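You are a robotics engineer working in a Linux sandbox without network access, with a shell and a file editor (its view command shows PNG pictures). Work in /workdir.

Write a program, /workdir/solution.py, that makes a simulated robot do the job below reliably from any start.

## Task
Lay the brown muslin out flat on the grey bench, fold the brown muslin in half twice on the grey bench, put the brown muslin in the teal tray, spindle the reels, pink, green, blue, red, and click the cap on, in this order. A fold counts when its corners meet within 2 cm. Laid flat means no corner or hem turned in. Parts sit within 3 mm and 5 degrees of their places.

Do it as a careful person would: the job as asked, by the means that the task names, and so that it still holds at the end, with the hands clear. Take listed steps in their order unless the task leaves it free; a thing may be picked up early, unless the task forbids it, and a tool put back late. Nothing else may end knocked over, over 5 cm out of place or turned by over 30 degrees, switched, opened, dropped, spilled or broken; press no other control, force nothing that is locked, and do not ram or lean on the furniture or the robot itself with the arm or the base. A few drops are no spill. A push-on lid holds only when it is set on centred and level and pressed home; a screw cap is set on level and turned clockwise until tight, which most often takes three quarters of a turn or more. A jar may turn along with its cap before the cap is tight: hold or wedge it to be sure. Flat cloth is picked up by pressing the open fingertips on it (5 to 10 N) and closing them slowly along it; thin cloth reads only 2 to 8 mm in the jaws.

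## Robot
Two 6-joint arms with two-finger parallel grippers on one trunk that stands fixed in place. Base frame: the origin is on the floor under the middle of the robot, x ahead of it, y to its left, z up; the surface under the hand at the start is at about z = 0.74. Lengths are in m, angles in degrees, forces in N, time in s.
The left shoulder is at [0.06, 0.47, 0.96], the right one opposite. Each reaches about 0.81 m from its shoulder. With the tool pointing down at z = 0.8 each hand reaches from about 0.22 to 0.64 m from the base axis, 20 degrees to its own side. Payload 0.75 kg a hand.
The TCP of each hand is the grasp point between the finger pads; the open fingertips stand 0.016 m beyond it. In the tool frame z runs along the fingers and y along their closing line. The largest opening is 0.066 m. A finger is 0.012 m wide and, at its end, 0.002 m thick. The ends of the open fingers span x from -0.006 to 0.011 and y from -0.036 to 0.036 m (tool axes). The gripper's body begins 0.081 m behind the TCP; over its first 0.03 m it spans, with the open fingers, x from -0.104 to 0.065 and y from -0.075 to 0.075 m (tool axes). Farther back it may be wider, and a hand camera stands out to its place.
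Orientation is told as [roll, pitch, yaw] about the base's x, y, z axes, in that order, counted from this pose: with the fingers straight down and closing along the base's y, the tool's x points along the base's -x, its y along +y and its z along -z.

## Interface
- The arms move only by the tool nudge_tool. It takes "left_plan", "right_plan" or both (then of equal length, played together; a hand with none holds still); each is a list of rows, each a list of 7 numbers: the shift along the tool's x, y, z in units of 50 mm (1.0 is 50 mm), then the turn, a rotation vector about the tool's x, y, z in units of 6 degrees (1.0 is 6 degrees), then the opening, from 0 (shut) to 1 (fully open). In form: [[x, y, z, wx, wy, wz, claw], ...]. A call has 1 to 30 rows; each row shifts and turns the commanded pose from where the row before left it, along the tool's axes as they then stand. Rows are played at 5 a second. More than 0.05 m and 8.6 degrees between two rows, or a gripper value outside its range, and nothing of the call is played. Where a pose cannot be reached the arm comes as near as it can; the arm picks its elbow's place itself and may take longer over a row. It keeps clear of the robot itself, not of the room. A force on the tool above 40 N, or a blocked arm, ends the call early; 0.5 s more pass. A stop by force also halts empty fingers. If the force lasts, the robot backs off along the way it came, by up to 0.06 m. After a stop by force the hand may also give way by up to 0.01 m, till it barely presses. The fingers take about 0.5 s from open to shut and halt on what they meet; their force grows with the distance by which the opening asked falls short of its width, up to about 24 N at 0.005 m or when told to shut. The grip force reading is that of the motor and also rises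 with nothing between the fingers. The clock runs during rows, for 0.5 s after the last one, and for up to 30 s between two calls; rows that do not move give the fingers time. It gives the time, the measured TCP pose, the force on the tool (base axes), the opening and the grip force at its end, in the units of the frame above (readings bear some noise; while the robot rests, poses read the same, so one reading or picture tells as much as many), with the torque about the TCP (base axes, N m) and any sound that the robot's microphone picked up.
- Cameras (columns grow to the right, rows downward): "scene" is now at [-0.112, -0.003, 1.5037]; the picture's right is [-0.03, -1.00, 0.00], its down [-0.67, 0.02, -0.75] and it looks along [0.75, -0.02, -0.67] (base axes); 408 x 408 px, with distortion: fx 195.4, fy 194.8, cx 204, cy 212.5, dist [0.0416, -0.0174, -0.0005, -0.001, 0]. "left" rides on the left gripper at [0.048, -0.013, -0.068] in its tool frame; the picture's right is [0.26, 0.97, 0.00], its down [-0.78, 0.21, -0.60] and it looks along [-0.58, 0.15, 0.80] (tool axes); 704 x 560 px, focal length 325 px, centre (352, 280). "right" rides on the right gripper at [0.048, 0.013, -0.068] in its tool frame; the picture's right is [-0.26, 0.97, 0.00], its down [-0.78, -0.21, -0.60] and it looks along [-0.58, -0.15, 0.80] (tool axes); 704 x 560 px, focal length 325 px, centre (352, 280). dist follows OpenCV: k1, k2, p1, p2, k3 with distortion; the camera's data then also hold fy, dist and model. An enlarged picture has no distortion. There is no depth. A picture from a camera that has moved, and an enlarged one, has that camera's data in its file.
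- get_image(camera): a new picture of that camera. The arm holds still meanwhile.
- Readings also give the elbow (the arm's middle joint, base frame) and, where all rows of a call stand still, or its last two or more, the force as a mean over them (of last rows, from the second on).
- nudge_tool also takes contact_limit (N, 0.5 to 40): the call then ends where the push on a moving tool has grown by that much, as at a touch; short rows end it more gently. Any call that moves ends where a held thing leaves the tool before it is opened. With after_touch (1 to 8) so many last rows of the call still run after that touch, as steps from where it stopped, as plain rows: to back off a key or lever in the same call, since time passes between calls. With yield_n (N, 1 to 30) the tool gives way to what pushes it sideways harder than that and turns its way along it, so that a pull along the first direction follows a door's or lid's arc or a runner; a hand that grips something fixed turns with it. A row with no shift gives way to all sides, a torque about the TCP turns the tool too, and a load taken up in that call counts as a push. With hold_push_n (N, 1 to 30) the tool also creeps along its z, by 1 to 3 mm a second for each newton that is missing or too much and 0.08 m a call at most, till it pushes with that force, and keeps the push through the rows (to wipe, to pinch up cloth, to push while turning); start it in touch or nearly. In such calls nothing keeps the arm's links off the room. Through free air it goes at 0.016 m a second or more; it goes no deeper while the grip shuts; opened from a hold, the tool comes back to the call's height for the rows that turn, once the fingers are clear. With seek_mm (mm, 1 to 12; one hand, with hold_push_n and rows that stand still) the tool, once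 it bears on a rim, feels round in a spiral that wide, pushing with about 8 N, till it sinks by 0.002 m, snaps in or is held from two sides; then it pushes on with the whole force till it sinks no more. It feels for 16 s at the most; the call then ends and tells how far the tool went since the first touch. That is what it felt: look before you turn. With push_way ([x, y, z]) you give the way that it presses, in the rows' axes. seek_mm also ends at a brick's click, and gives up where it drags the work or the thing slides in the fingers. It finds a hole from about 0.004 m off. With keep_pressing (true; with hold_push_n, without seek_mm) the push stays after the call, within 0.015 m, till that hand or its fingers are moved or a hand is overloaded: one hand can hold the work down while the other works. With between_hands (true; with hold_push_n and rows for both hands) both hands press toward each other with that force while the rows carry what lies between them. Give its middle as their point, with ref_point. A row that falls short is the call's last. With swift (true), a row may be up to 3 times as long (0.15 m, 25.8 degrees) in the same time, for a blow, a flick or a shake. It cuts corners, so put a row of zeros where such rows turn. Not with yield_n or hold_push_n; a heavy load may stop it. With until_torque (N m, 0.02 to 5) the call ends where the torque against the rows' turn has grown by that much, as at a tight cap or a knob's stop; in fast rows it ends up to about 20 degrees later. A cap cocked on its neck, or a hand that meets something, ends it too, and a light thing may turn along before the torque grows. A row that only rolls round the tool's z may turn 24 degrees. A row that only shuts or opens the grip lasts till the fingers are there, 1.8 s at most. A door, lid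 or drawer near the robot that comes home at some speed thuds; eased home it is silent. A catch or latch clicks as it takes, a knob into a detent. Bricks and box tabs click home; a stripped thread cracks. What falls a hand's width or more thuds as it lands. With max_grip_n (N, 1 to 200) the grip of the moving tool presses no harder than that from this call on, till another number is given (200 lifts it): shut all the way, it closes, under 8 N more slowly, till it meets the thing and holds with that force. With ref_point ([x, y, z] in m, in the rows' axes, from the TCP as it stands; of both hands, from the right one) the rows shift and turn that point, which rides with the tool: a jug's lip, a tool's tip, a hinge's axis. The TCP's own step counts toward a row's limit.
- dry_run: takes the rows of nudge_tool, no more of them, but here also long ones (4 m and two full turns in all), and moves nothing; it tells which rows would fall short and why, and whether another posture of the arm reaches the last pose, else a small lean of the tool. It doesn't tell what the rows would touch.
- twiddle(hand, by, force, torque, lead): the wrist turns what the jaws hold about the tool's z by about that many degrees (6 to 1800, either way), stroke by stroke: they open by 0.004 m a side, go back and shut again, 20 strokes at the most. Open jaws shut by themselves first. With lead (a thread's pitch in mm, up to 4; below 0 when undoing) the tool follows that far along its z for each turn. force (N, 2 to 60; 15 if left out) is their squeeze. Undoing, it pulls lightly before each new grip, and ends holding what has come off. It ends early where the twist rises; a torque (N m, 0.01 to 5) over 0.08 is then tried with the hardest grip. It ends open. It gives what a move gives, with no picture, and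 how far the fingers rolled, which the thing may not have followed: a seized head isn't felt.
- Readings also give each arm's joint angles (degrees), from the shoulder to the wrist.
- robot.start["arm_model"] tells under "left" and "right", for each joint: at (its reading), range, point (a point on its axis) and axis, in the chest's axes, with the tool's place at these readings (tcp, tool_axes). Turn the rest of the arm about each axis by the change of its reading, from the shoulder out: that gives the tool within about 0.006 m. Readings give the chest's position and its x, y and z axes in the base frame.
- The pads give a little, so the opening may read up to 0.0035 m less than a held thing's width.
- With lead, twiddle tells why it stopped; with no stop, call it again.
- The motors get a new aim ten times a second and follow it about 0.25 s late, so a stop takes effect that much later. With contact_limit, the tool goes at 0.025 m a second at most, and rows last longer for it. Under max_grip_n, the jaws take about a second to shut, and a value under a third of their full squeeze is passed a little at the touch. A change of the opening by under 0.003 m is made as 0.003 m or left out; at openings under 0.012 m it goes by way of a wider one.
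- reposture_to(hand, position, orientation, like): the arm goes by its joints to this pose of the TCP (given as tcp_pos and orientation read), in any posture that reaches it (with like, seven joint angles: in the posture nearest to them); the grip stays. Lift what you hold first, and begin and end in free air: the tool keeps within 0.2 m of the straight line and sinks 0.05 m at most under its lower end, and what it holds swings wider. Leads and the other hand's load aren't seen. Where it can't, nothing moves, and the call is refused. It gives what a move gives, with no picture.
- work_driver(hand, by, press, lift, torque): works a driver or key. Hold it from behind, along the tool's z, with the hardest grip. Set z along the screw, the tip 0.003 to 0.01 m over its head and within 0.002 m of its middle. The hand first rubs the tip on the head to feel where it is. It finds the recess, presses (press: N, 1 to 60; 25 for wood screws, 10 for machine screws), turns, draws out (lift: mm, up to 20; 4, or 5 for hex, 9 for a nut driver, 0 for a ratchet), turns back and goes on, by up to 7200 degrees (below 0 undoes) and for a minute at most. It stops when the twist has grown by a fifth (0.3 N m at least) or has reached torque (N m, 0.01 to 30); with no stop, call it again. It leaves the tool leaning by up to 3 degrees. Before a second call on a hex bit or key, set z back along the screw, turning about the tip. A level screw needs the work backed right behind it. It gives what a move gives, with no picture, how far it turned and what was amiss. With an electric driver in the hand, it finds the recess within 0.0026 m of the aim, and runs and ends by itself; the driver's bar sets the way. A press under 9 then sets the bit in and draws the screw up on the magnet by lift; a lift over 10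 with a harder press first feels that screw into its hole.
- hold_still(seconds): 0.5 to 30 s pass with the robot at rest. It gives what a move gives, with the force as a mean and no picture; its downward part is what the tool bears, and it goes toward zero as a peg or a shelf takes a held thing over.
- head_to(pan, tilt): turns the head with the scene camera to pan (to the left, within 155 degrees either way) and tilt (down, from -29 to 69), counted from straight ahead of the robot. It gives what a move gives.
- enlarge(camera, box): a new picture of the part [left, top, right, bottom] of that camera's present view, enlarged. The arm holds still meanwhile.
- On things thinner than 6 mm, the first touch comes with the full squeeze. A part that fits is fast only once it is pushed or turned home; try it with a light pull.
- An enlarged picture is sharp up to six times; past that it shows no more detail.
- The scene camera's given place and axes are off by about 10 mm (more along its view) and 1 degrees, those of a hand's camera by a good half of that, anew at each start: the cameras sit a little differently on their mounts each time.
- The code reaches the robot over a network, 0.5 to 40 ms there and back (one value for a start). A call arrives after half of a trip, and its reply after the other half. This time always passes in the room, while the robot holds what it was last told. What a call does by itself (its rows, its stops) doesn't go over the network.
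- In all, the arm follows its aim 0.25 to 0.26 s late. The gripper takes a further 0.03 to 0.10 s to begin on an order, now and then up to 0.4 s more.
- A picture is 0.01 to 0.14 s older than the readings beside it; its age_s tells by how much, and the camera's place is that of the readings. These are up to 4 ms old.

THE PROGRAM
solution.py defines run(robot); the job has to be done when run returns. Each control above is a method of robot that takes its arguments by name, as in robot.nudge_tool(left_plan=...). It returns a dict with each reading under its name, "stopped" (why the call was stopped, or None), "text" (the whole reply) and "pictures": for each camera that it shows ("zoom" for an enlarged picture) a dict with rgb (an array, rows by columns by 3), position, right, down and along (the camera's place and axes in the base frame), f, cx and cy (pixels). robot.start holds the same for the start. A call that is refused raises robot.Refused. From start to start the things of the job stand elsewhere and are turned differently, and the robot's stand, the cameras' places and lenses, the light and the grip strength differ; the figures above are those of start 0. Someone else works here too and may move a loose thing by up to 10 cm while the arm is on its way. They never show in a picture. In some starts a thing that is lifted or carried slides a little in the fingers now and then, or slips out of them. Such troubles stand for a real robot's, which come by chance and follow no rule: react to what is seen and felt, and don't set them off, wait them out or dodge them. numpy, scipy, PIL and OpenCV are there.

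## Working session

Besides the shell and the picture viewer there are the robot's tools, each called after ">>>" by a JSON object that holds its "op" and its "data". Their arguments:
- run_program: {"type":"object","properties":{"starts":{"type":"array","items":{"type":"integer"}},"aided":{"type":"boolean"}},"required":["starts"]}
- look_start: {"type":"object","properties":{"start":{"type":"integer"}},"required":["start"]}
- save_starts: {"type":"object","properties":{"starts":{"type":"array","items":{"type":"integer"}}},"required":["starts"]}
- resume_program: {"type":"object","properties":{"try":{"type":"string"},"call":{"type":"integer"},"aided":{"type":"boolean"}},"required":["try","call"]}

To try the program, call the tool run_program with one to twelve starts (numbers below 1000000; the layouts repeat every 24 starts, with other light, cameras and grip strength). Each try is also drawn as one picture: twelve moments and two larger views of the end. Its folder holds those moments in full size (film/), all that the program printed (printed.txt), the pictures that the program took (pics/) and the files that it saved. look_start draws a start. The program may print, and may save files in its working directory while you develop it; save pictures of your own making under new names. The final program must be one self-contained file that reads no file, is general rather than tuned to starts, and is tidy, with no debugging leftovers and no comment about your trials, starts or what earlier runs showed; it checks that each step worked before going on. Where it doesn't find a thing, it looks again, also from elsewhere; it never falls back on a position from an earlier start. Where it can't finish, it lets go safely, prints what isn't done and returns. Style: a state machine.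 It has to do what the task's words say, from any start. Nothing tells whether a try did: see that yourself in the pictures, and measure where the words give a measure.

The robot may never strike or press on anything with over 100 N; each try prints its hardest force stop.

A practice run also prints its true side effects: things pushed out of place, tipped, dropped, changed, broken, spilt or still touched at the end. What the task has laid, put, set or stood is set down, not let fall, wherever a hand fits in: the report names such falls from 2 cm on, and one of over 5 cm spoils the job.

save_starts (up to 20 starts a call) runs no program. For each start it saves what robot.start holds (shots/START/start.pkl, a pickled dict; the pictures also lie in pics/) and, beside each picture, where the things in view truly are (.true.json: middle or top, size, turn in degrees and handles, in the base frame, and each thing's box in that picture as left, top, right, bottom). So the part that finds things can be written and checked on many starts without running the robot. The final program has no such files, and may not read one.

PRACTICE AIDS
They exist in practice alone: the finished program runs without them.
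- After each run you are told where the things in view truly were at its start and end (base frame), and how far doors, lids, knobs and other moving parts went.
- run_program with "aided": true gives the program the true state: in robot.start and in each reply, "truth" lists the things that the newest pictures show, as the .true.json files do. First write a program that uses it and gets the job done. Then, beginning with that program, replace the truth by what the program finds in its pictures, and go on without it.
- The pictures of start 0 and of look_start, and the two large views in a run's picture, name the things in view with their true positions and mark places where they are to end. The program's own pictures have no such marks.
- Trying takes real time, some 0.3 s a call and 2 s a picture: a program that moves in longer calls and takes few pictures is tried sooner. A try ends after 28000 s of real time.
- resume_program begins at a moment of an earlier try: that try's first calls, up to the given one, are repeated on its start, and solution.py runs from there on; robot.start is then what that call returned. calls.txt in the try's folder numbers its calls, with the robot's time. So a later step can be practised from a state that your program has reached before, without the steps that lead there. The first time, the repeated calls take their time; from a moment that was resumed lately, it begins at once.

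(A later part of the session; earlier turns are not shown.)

View /workdir/view/a.png

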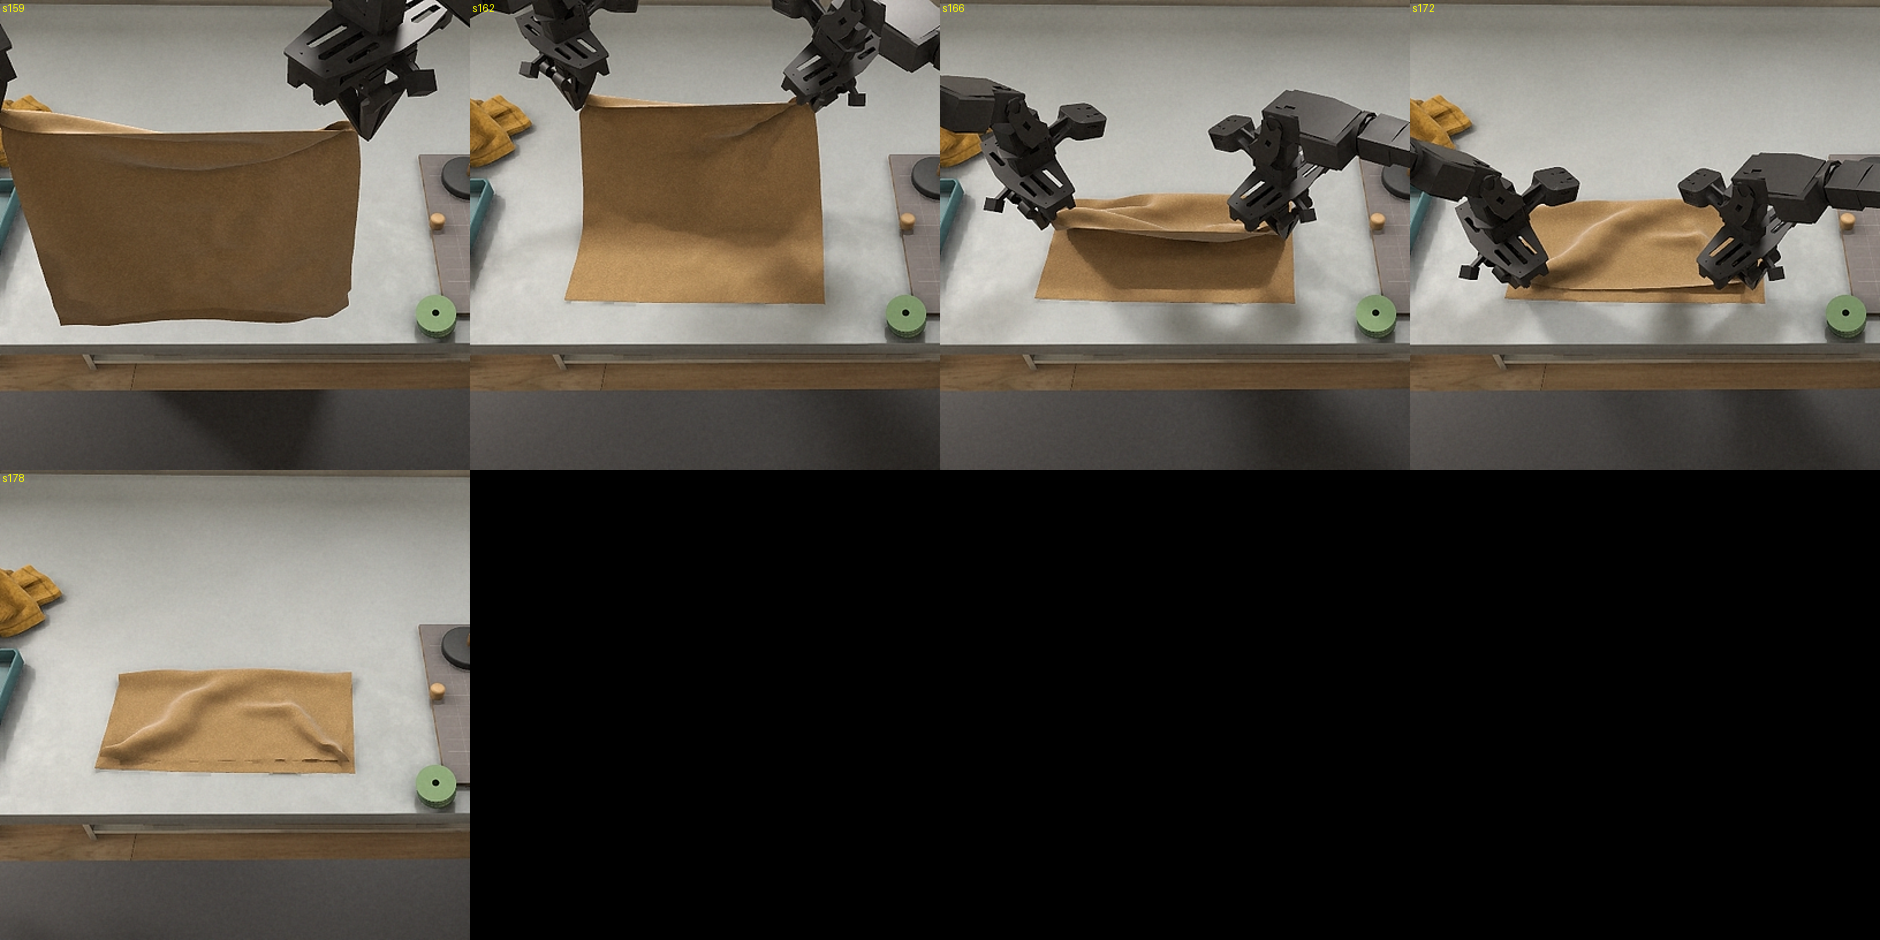

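```bash
cd /workdir; wc -l src/*.py dev/*.py; cat src/a_geometry.py src/b_rig.py
```

```text
   292 src/a_geometry.py
   132 src/b_rig.py
   327 src/c_vision.py
   250 src/d_calibration.py
    59 src/e_handling.py
   387 src/g_muslin.py
    88 src/y_job.py
     0 src/z_run.py
   100 dev/base.py
    20 dev/calo.py
    61 dev/debug.py
    55 dev/fake.py
    46 dev/job0.py
    16 dev/kin.py
  1517 dev/lib.py
    15 dev/mont.py
     8 dev/run0.py
    16 dev/run1.py
    21 dev/sheet.py
    66 dev/t1.py
    25 dev/t10.py
    32 dev/t11.py
    34 dev/t12.py
    22 dev/t13.py
    37 dev/t14.py
    31 dev/t15.py
    54 dev/t2.py
    80 dev/t3.py
    92 dev/t4.py
   100 dev/t5.py
    10 dev/t6.py
    16 dev/t7.py
    31 dev/t8.py
    42 dev/t9.py
    25 dev/t_cal.py
  4107 total
"""Lay the muslin flat, fold it twice, put it in the tray, spindle the four reels and click the cap on."""
import copy
import itertools
from collections import namedtuple

import cv2
import numpy as np
from scipy.optimize import least_squares
from scipy.spatial.transform import Rotation

cv2.setNumThreads(1)

# ---------------------------------------------------------------- the robot and the things of the job

HANDS = ("left", "right")
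OTHER = {"left": "right", "right": "left"}
SIDE = {"left": 1.0, "right": -1.0}
UP = np.array([0.0, 0.0, 1.0])
FINGERS_DOWN = np.diag([-1.0, 1.0, -1.0])
FULL_OPENING = 0.066
ELBOW_ROOM = 0.045                              # how far sideways an elbow may swing behind its shoulder
FINGERTIP = np.array([0.0034, 0.0, 0.015])      # middle of the fingers' end, tool frame
FINGERTIP_HALF_WIDTH = 0.005
# Outline edges of the finger on the tool's +y side with the jaws shut: back, tip and inner edge.
FINGER_EDGES = np.array([[[0.00812, 0.00124, 0.0164], [0.01425, 0.01506, -0.0146]],
                         [[0.00800, -0.00005, 0.0153], [-0.00160, -0.00032, 0.0147]],
                         [[-0.00104, -0.00026, 0.0164], [-0.01607, 0.00395, -0.0246]]])

BENCH_Z = 0.74
BOARD_SIZE = np.array([0.30, 0.19])
BOARD_Z = BENCH_Z + 0.009
TRAY_SIZE, TRAY_HEIGHT, TRAY_FLOOR = 0.25, 0.03, 0.005
REEL_RADIUS = {"pink": 0.028, "green": 0.026, "blue": 0.024, "red": 0.022}   # in spindling order
REEL_HEIGHT = 0.022
CAP_RADIUS, CAP_HEIGHT = 0.011, 0.017
SPINDLE_HEIGHT, SPINDLE_FOOT_RADIUS = 0.112, 0.042
CLOTH_SIDE = 0.352


class Trouble(Exception):
    """A step did not work; the state machine decides how to go on."""


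# ---------------------------------------------------------------- geometry

def norm(v):
    return float(np.linalg.norm(v))


def unit(v):
    v = np.asarray(v, float)
    return v / np.maximum(np.linalg.norm(v, axis=-1, keepdims=True), 1e-12)


def perp(v):
    """A plane vector turned a quarter turn anticlockwise."""
    v = np.asarray(v, float)
    return np.stack([-v[..., 1], v[..., 0]], -1)


def heading(v):
    return float(np.degrees(np.arctan2(v[1], v[0])))


def toward(degrees):
    return np.array([np.cos(np.radians(degrees)), np.sin(np.radians(degrees))])


def wrap(degrees, period=360.0):
    return (degrees + period / 2) % period - period / 2


def at_height(xy, z):
    xy = np.asarray(xy, float)[..., :2]
    return np.concatenate([xy, np.broadcast_to(z, xy.shape[:-1])[..., None]], -1)


def turn(rotvec):
    return Rotation.from_rotvec(rotvec).as_matrix()


def rotvec_of(matrix):
    return Rotation.from_matrix(matrix).as_rotvec()


def angle_between(a, b):
    return float(np.degrees(np.arccos(np.clip(unit(a) @ unit(b), -1, 1))))


def turn_onto(a, b):
    """The shortest rotation that takes direction a to direction b."""
    return turn(unit(np.cross(a, b)) * np.radians(angle_between(a, b)))


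def pointing(yaw, lean=0.0, lean_to=None):
    """Fingers down and turned by yaw, then leaned so that they point toward the heading lean_to."""
    axis = at_height(-perp(toward(yaw if lean_to is None else lean_to)), 0.0)
    return turn(axis * np.radians(lean)) @ turn(UP * np.radians(yaw)) @ FINGERS_DOWN


def rectangle(centre, size, yaw):
    """The four corners, anticlockwise."""
    u = toward(yaw)
    half = np.array([[1, 1], [-1, 1], [-1, -1], [1, -1]]) * np.asarray(size) / 2
    return np.asarray(centre)[:2] + half @ np.array([u, perp(u)])


class View:
    """A pinhole picture with the camera's place in the base frame."""

    def __init__(self, picture):
        self.rgb = picture["rgb"]
        self.place = np.array(picture["position"], float)
        u, _, vt = np.linalg.svd(np.array([picture["right"], picture["down"], picture["along"]], float).T)
        self.axes = u @ vt
        self.focal = np.array([picture["f"], picture.get("fy", picture["f"])], float)
        self.centre = np.array([picture["cx"], picture["cy"]], float) - 0.5
        self.size = np.array(self.rgb.shape[1::-1])
        self.grey = None        # the colour of the bench to this camera

    def moved(self, place, axes):
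        view = copy.copy(self)
        view.place, view.axes = place, axes
        return view

    def depth(self, points):
        return (np.asarray(points) - self.place) @ self.axes[:, 2]

    def project(self, points):
        local = (np.asarray(points, float) - self.place) @ self.axes
        return local[..., :2] / np.maximum(local[..., 2:], 1e-3) * self.focal + self.centre

    def sees(self, points, margin=2):
        uv = self.project(points)
        return (self.depth(points) > 0.02) & np.all((uv >= margin) & (uv <= self.size - 1 - margin), -1)

    def ray(self, uv):
        return unit(at_height((np.asarray(uv, float) - self.centre) / self.focal, 1.0) @ self.axes.T)

    def on_plane(self, uv, point, normal):
        ray = self.ray(uv)
        return self.place + ray * ((np.asarray(point) - self.place) @ normal / (ray @ normal))[..., None]

    def on_level(self, uv, z):
        return self.on_plane(uv, UP * z, UP)


def triangulate(views, pixels):
    """The point nearest to the rays through the pixels, and its largest distance from them."""
    across = [np.eye(3) - np.outer(v.ray(uv), v.ray(uv)) for v, uv in zip(views, pixels)]
    point = np.linalg.solve(sum(across), sum(a @ v.place for a, v in zip(across, views)))
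    return point, max(norm(a @ (point - v.place)) for a, v in zip(across, views))


class Arm:
    """Reach of one arm, and the difference between its read and its true pose.

    errors holds six joint offsets, the shift and tilt of the arm's base, and the shift and turn
    of the hand camera on its mount."""

    ERROR_SPREAD = np.r_[np.radians([1.2, 0.5, 0.5, 4.0, 2.0, 2.5]), [0.005] * 3, np.radians([0.3] * 2),
                         [0.007] * 3, np.radians([0.6] * 3)]
    JOINT_STIFFNESS = np.array([43.0, 200.0, 170.0, 10.0, 37.0, 10.0])      # N m per radian

    def __init__(self, hand, start):
        model = start["arm_model"][hand]
        points = np.array(model["point"]) + start["chest position"]
        self.shoulder = points[1]
        self.upper, self.fore = norm(points[3] - points[1]), norm(points[5] - points[3])
        self.hand = norm(np.array(model["tcp"]) + start["chest position"] - points[5])
        upper_lean = angle_between(points[3] - points[1], UP) * np.sign(
            (points[3] - points[1])[:2] @ (points[5] - points[1])[:2])
        self.upper_limit = upper_lean + model["range"][1][1] - model["at"][1]
        place, axes = read_pose(start, hand)
        camera = View(start["pictures"][hand])
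        self.mount = axes.T @ (camera.place - place), axes.T @ camera.axes
        self.errors = np.zeros(len(self.ERROR_SPREAD))

    def joints(self, place, axes):
        """Points and axes of the six joints for a pose, and how far it stays inside the arm's limits (degrees)."""
        wrist = place - self.hand * axes[:, 2]
        span = wrist - self.shoulder
        out = at_height(unit(span[:2]), 0.0)
        length = np.clip(norm(span), 0.05, self.upper + self.fore - 1e-6)
        bend = np.arccos(np.clip((self.upper ** 2 + length ** 2 - self.fore ** 2) / (2 * self.upper * length), -1, 1))
        lean = np.arctan2(norm(span[:2]), span[2]) - bend
        elbow = self.shoulder + self.upper * (np.sin(lean) * out + np.cos(lean) * UP)
        fore, pitch = unit(wrist - elbow), np.cross(UP, out)
        wrist_axis = unit(np.cross(fore, axes[:, 2]))
        wrist_bend = angle_between(fore, axes[:, 2])
        spare = min(np.degrees(bend) - 9, self.upper_limit - np.degrees(lean) - 2, wrist_bend - 10, 122 - wrist_bend,
                    100 - angle_between(pitch, wrist_axis), 168 - angle_between(wrist_axis, axes[:, 1]),
                    np.degrees(lean) + 20, 200 * (ELBOW_ROOM - abs(elbow[1] - self.shoulder[1]) * (lean < 0)))
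        return (np.array([self.shoulder, self.shoulder, elbow, wrist, wrist, wrist]),
                np.array([UP, pitch, pitch, fore, wrist_axis, axes[:, 2]]), spare)

    def error_motion(self, points, axes, errors):
        """Rotation and shift from read to true, for one or many postures."""
        rotation, shift = turn([errors[9], errors[10], 0.0]), errors[6:9]
        shift = shift + self.shoulder - rotation @ self.shoulder
        for k in range(6):
            joint, point = turn(axes[..., k, :] * errors[k]), points[..., k, :, None]
            shift = shift + (rotation @ (point - joint @ point))[..., 0]
            rotation = rotation @ joint
        return rotation, shift

    def true_pose(self, place, axes):
        rotation, shift = self.error_motion(*self.joints(place, axes)[:2], self.errors)
        return rotation @ place + shift, rotation @ axes

    def pose_to_read(self, place, axes):
        read = place, axes
        for _ in range(3):
            rotation, shift = self.error_motion(*self.joints(*read)[:2], self.errors)
            read = rotation.T @ (place - shift), rotation.T @ axes
        return read

    def camera_mount(self, errors=None):
        errors = self.errors if errors is None else errors
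        return self.mount[0] + errors[11:14], self.mount[1] @ turn(errors[14:17])

    def spare(self, place, axes):
        return self.joints(*self.pose_to_read(place, axes))[2]

    def pressing_pose(self, place, axes, force):
        """Where to send the soft arm so that it stays at this pose and bears on what it touches with that force."""
        points, ways, _ = self.joints(place, axes)
        levers = np.cross(ways, place + axes @ FINGERTIP - points)
        give = levers @ force / self.JOINT_STIFFNESS
        return place + give @ np.cross(ways, place - points), turn(give @ ways) @ axes

    def heading_to(self, place):
        return heading(np.asarray(place)[:2] - self.shoulder[:2])

    def reaches(self, tip, axes):
        place = tip - axes @ FINGERTIP
        return self.joints(place, axes)[2] > -8 and self.spare(place, axes) > 0

    def leaned_to_reach(self, tip, axes, most=90):
        """These axes, leaned away from the shoulder just far enough for the fingertips to reach tip, or None."""
        pivot = at_height(-perp(toward(self.heading_to(tip))), 0.0)
        for lean in range(0, most + 1, 3):
            leaned = turn(pivot * np.radians(lean)) @ axes
            if self.reaches(tip, leaned):
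                return leaned
        return None

    def level_grip(self, tip, yaw, most=36):
        """The most upright axes of that yaw that put both fingertips level at tip, or None."""
        if abs(wrap(yaw - self.heading_to(tip))) <= 125:
            for lean in range(0, most + 1, 3):
                if all(self.reaches(tip + UP * rise, pointing(yaw, lean)) for rise in (-0.015, 0.02)):
                    return pointing(yaw, lean)
        return None


def tip_pose(tip, axes):
    return np.asarray(tip, float) - axes @ FINGERTIP, axes


def lean_of(axes):
    return angle_between(axes[:, 2], -UP)


def yaw_of(axes):
    return heading(-perp(axes[:2, 1]))


def hand_points(hand, opening):
    """Points on the fingers, and on the body and camera of a hand, in its tool frame."""
    back = np.arange(0.0, 0.09, 0.008)
    fingers = [np.c_[x + slope * back, side * (opening / 2 + 0.002 + thick * back), 0.015 - back]
               for x, slope in ((-0.002, -0.37), (0.003, 0.0), (0.008, 0.2)) for side in (1, -1) for thick in (0.0, 0.45)]
    body = np.stack(np.meshgrid(np.linspace(-0.104, 0.065, 12), np.linspace(-0.075, 0.075, 11), [-0.081, -0.11, -0.14]), -1)
    lens = np.array([[0.26 * SIDE[hand], 0.97, 0.0], [-0.78, 0.21 * SIDE[hand], -0.6], [-0.58, 0.15 * SIDE[hand], 0.8]])
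    cube = np.stack(np.meshgrid([-0.022, 0, 0.022], [-0.022, 0, 0.022], [0.0, -0.03]), -1).reshape(-1, 3) @ lens
    return np.concatenate(fingers), np.r_[body.reshape(-1, 3), cube + [0.048, -0.013 * SIDE[hand], -0.068]]


def clearance(hand, pose, opening, posts):
    """The least distance from a hand to the posts (x, y, radius, top), and from its body to the bench."""
    fingers, body = (pose[0] + points @ pose[1].T for points in hand_points(hand, opening))
    points, least = np.r_[fingers, body], body[:, 2].min() - BENCH_Z
    for x, y, radius, top in posts:
        aside, above = np.hypot(points[:, 0] - x, points[:, 1] - y) - radius, points[:, 2] - top
        least = min(least, np.min(np.hypot(np.maximum(aside, 0), np.maximum(above, 0)) + np.minimum(np.maximum(aside, above), 0)))
    return least


def read_pose(reading, hand):
    axes = Rotation.from_euler("xyz", reading[hand + "_orientation"], degrees=True).as_matrix() @ FINGERS_DOWN
    return np.array(reading[hand + "_tcp_pos"], float), axes


# ---------------------------------------------------------------- moving and looking

class Rig:
    """The robot, spoken to in true base-frame poses."""

    def __init__(self, robot):
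        self.robot = robot
        self.reading = dict(robot.start)
        self.arms = {h: Arm(h, robot.start) for h in HANDS}
        self.aim = {h: read_pose(self.reading, h) for h in HANDS}
        self.jaws = {h: self.opening(h) for h in HANDS}
        self.scene_error = np.zeros(6)
        self.scene = None
        self.grey = {}

    def call(self, control, **arguments):
        reply = getattr(self.robot, control)(**arguments)
        self.reading.update(reply)
        return reply

    def pose(self, hand):
        return self.arms[hand].true_pose(*read_pose(self.reading, hand))

    def tip(self, hand):
        place, axes = self.pose(hand)
        return place + axes @ FINGERTIP

    def opening(self, hand):
        return self.reading[hand + "_opening"]

    def force(self, hand):
        return np.array(self.reading[hand + "_contact_force"], float)

    def aimed_pose(self, hand):
        return self.arms[hand].true_pose(*self.aim[hand])

    def play(self, paths, pressing=False, **options):
        """Play equally long lists of (place, axes, opening); tells why the motion was stopped, if it was.

        Rows count from where the hand is, so that sag and friction are made up for. While it is
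        pressing they count from where it was last sent."""
        plans = {}
        for hand, path in paths.items():
            place, axes = self.aim[hand]
            plans[hand] = []
            for goal_place, goal_axes, opening in path:
                next_place, next_axes = self.arms[hand].pose_to_read(goal_place, goal_axes)
                row = [*(axes.T @ (next_place - place) / 0.05), *(np.degrees(rotvec_of(axes.T @ next_axes)) / 6),
                       min(max(opening / FULL_OPENING, 0.0), 1.0)]
                plans[hand].append([float(x) for x in row])
                place, axes = next_place, next_axes
            self.aim[hand], self.jaws[hand] = (place, axes), path[-1][2]
        stopped = None
        for first in range(0, len(next(iter(plans.values()))), 30):
            rows = {hand + "_plan": plan[first:first + 30] for hand, plan in plans.items()}
            stopped = self.call("nudge_tool", **rows, **options)["stopped"]
            if stopped:
                break
        if stopped or not pressing:
            for hand in paths:
                self.aim[hand] = read_pose(self.reading, hand)
        return stopped

    def follow(self, routes, step=0.035, opening=None, **options):
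        """Move each hand through its list of (place, axes) waypoints, the hands in step with each other."""
        routes = {h: [self.aimed_pose(h)] + list(route) for h, route in routes.items()}
        legs = [max(max(norm(r[i + 1][0] - r[i][0]) / step, norm(rotvec_of(r[i][1].T @ r[i + 1][1])) / 0.1, 0.05)
                    for r in routes.values()) for i in range(len(next(iter(routes.values()))) - 1)]
        count = int(np.ceil(sum(legs)))
        pace = np.r_[0.5, np.ones(count - 1), 0.5] if count > 1 else np.ones(1)
        progress = np.interp(np.cumsum(pace) / pace.sum() * sum(legs), np.r_[0, np.cumsum(legs)], range(len(legs) + 1))
        paths = {}
        for hand, route in routes.items():
            width = (opening or {}).get(hand, self.jaws[hand])
            paths[hand] = []
            for t in progress:
                i = min(int(t), len(legs) - 1)
                (p0, a0), (p1, a1) = route[i], route[i + 1]
                place, axes = p0 + (t - i) * (p1 - p0), a0 @ turn((t - i) * rotvec_of(a0.T @ a1))
                paths[hand].append((place, axes, width))
        return self.play(paths, **options)

    def move(self, goals, within=None, **options):
        """Move each hand straight to its (place, axes)."""
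        return self.follow({h: [goal] for h, goal in goals.items()}, **options) or self.correct(goals, within)

    def correct(self, goals, within):
        """Make up for what is left of a motion, until the fingertips are within that distance of their goals."""
        for _ in range(4 if within else 0):
            off = {h: [(p, a)] for h, (p, a) in goals.items() if norm(self.tip(h) - p - a @ FINGERTIP) > within}
            stopped = self.follow(off) if off else None
            if stopped or not off:
                return stopped
        return None

    def set_jaws(self, openings, rows=1, shift=(0.0, 0.0, 0.0), **options):
        """Open or shut the jaws in so many rows, while the hands stand still or move by that shift."""
        plans = {}
        for hand, width in openings.items():
            place, axes = self.aim[hand]
            step = [float(x) for x in axes.T @ shift / rows / 0.05]
            plans[hand + "_plan"] = [step + [0.0] * 3 + [float(np.clip(w / FULL_OPENING, 0, 1))]
                                     for w in np.linspace(self.jaws[hand], width, rows + 1)[1:]]
            self.aim[hand], self.jaws[hand] = (place + shift, axes), width
        return self.call("nudge_tool", **plans, **options)["stopped"]

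    def placed(self, camera, picture):
        """The picture as a View from where its camera truly is."""
        view = View(picture)
        view.grey = self.grey.get(camera)
        if camera == "scene":
            return view.moved(view.place + self.scene_error[:3], turn(self.scene_error[3:]) @ view.axes)
        place, axes = self.pose(camera)
        offset, mount = self.arms[camera].camera_mount()
        return view.moved(place + axes @ offset, axes @ mount)

    def look(self, hand):
        return self.placed(hand, self.call("get_image", camera=hand)["pictures"][hand])

    def enlarge(self, camera, whole, points, margin=0.0):
        """An enlarged picture of the part of the whole view that holds the points."""
        uv = whole.project(points).reshape(-1, 2)
        pad = margin * whole.focal[0] / float(np.min(whole.depth(points)))
        half = np.clip(np.max((np.ptp(uv, axis=0) / 2 + pad) / whole.size), 1 / 12, 0.5) * whole.size
        middle = np.clip((uv.min(0) + uv.max(0)) / 2, half, whole.size - half)
        box = [float(x) for x in np.r_[middle - half, middle + half]]
        return self.placed(camera, self.call("enlarge", camera=camera, box=box)["pictures"]["zoom"])

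    def scene_view(self, points, margin=0.0):
        return self.enlarge("scene", self.scene, points, margin)
```

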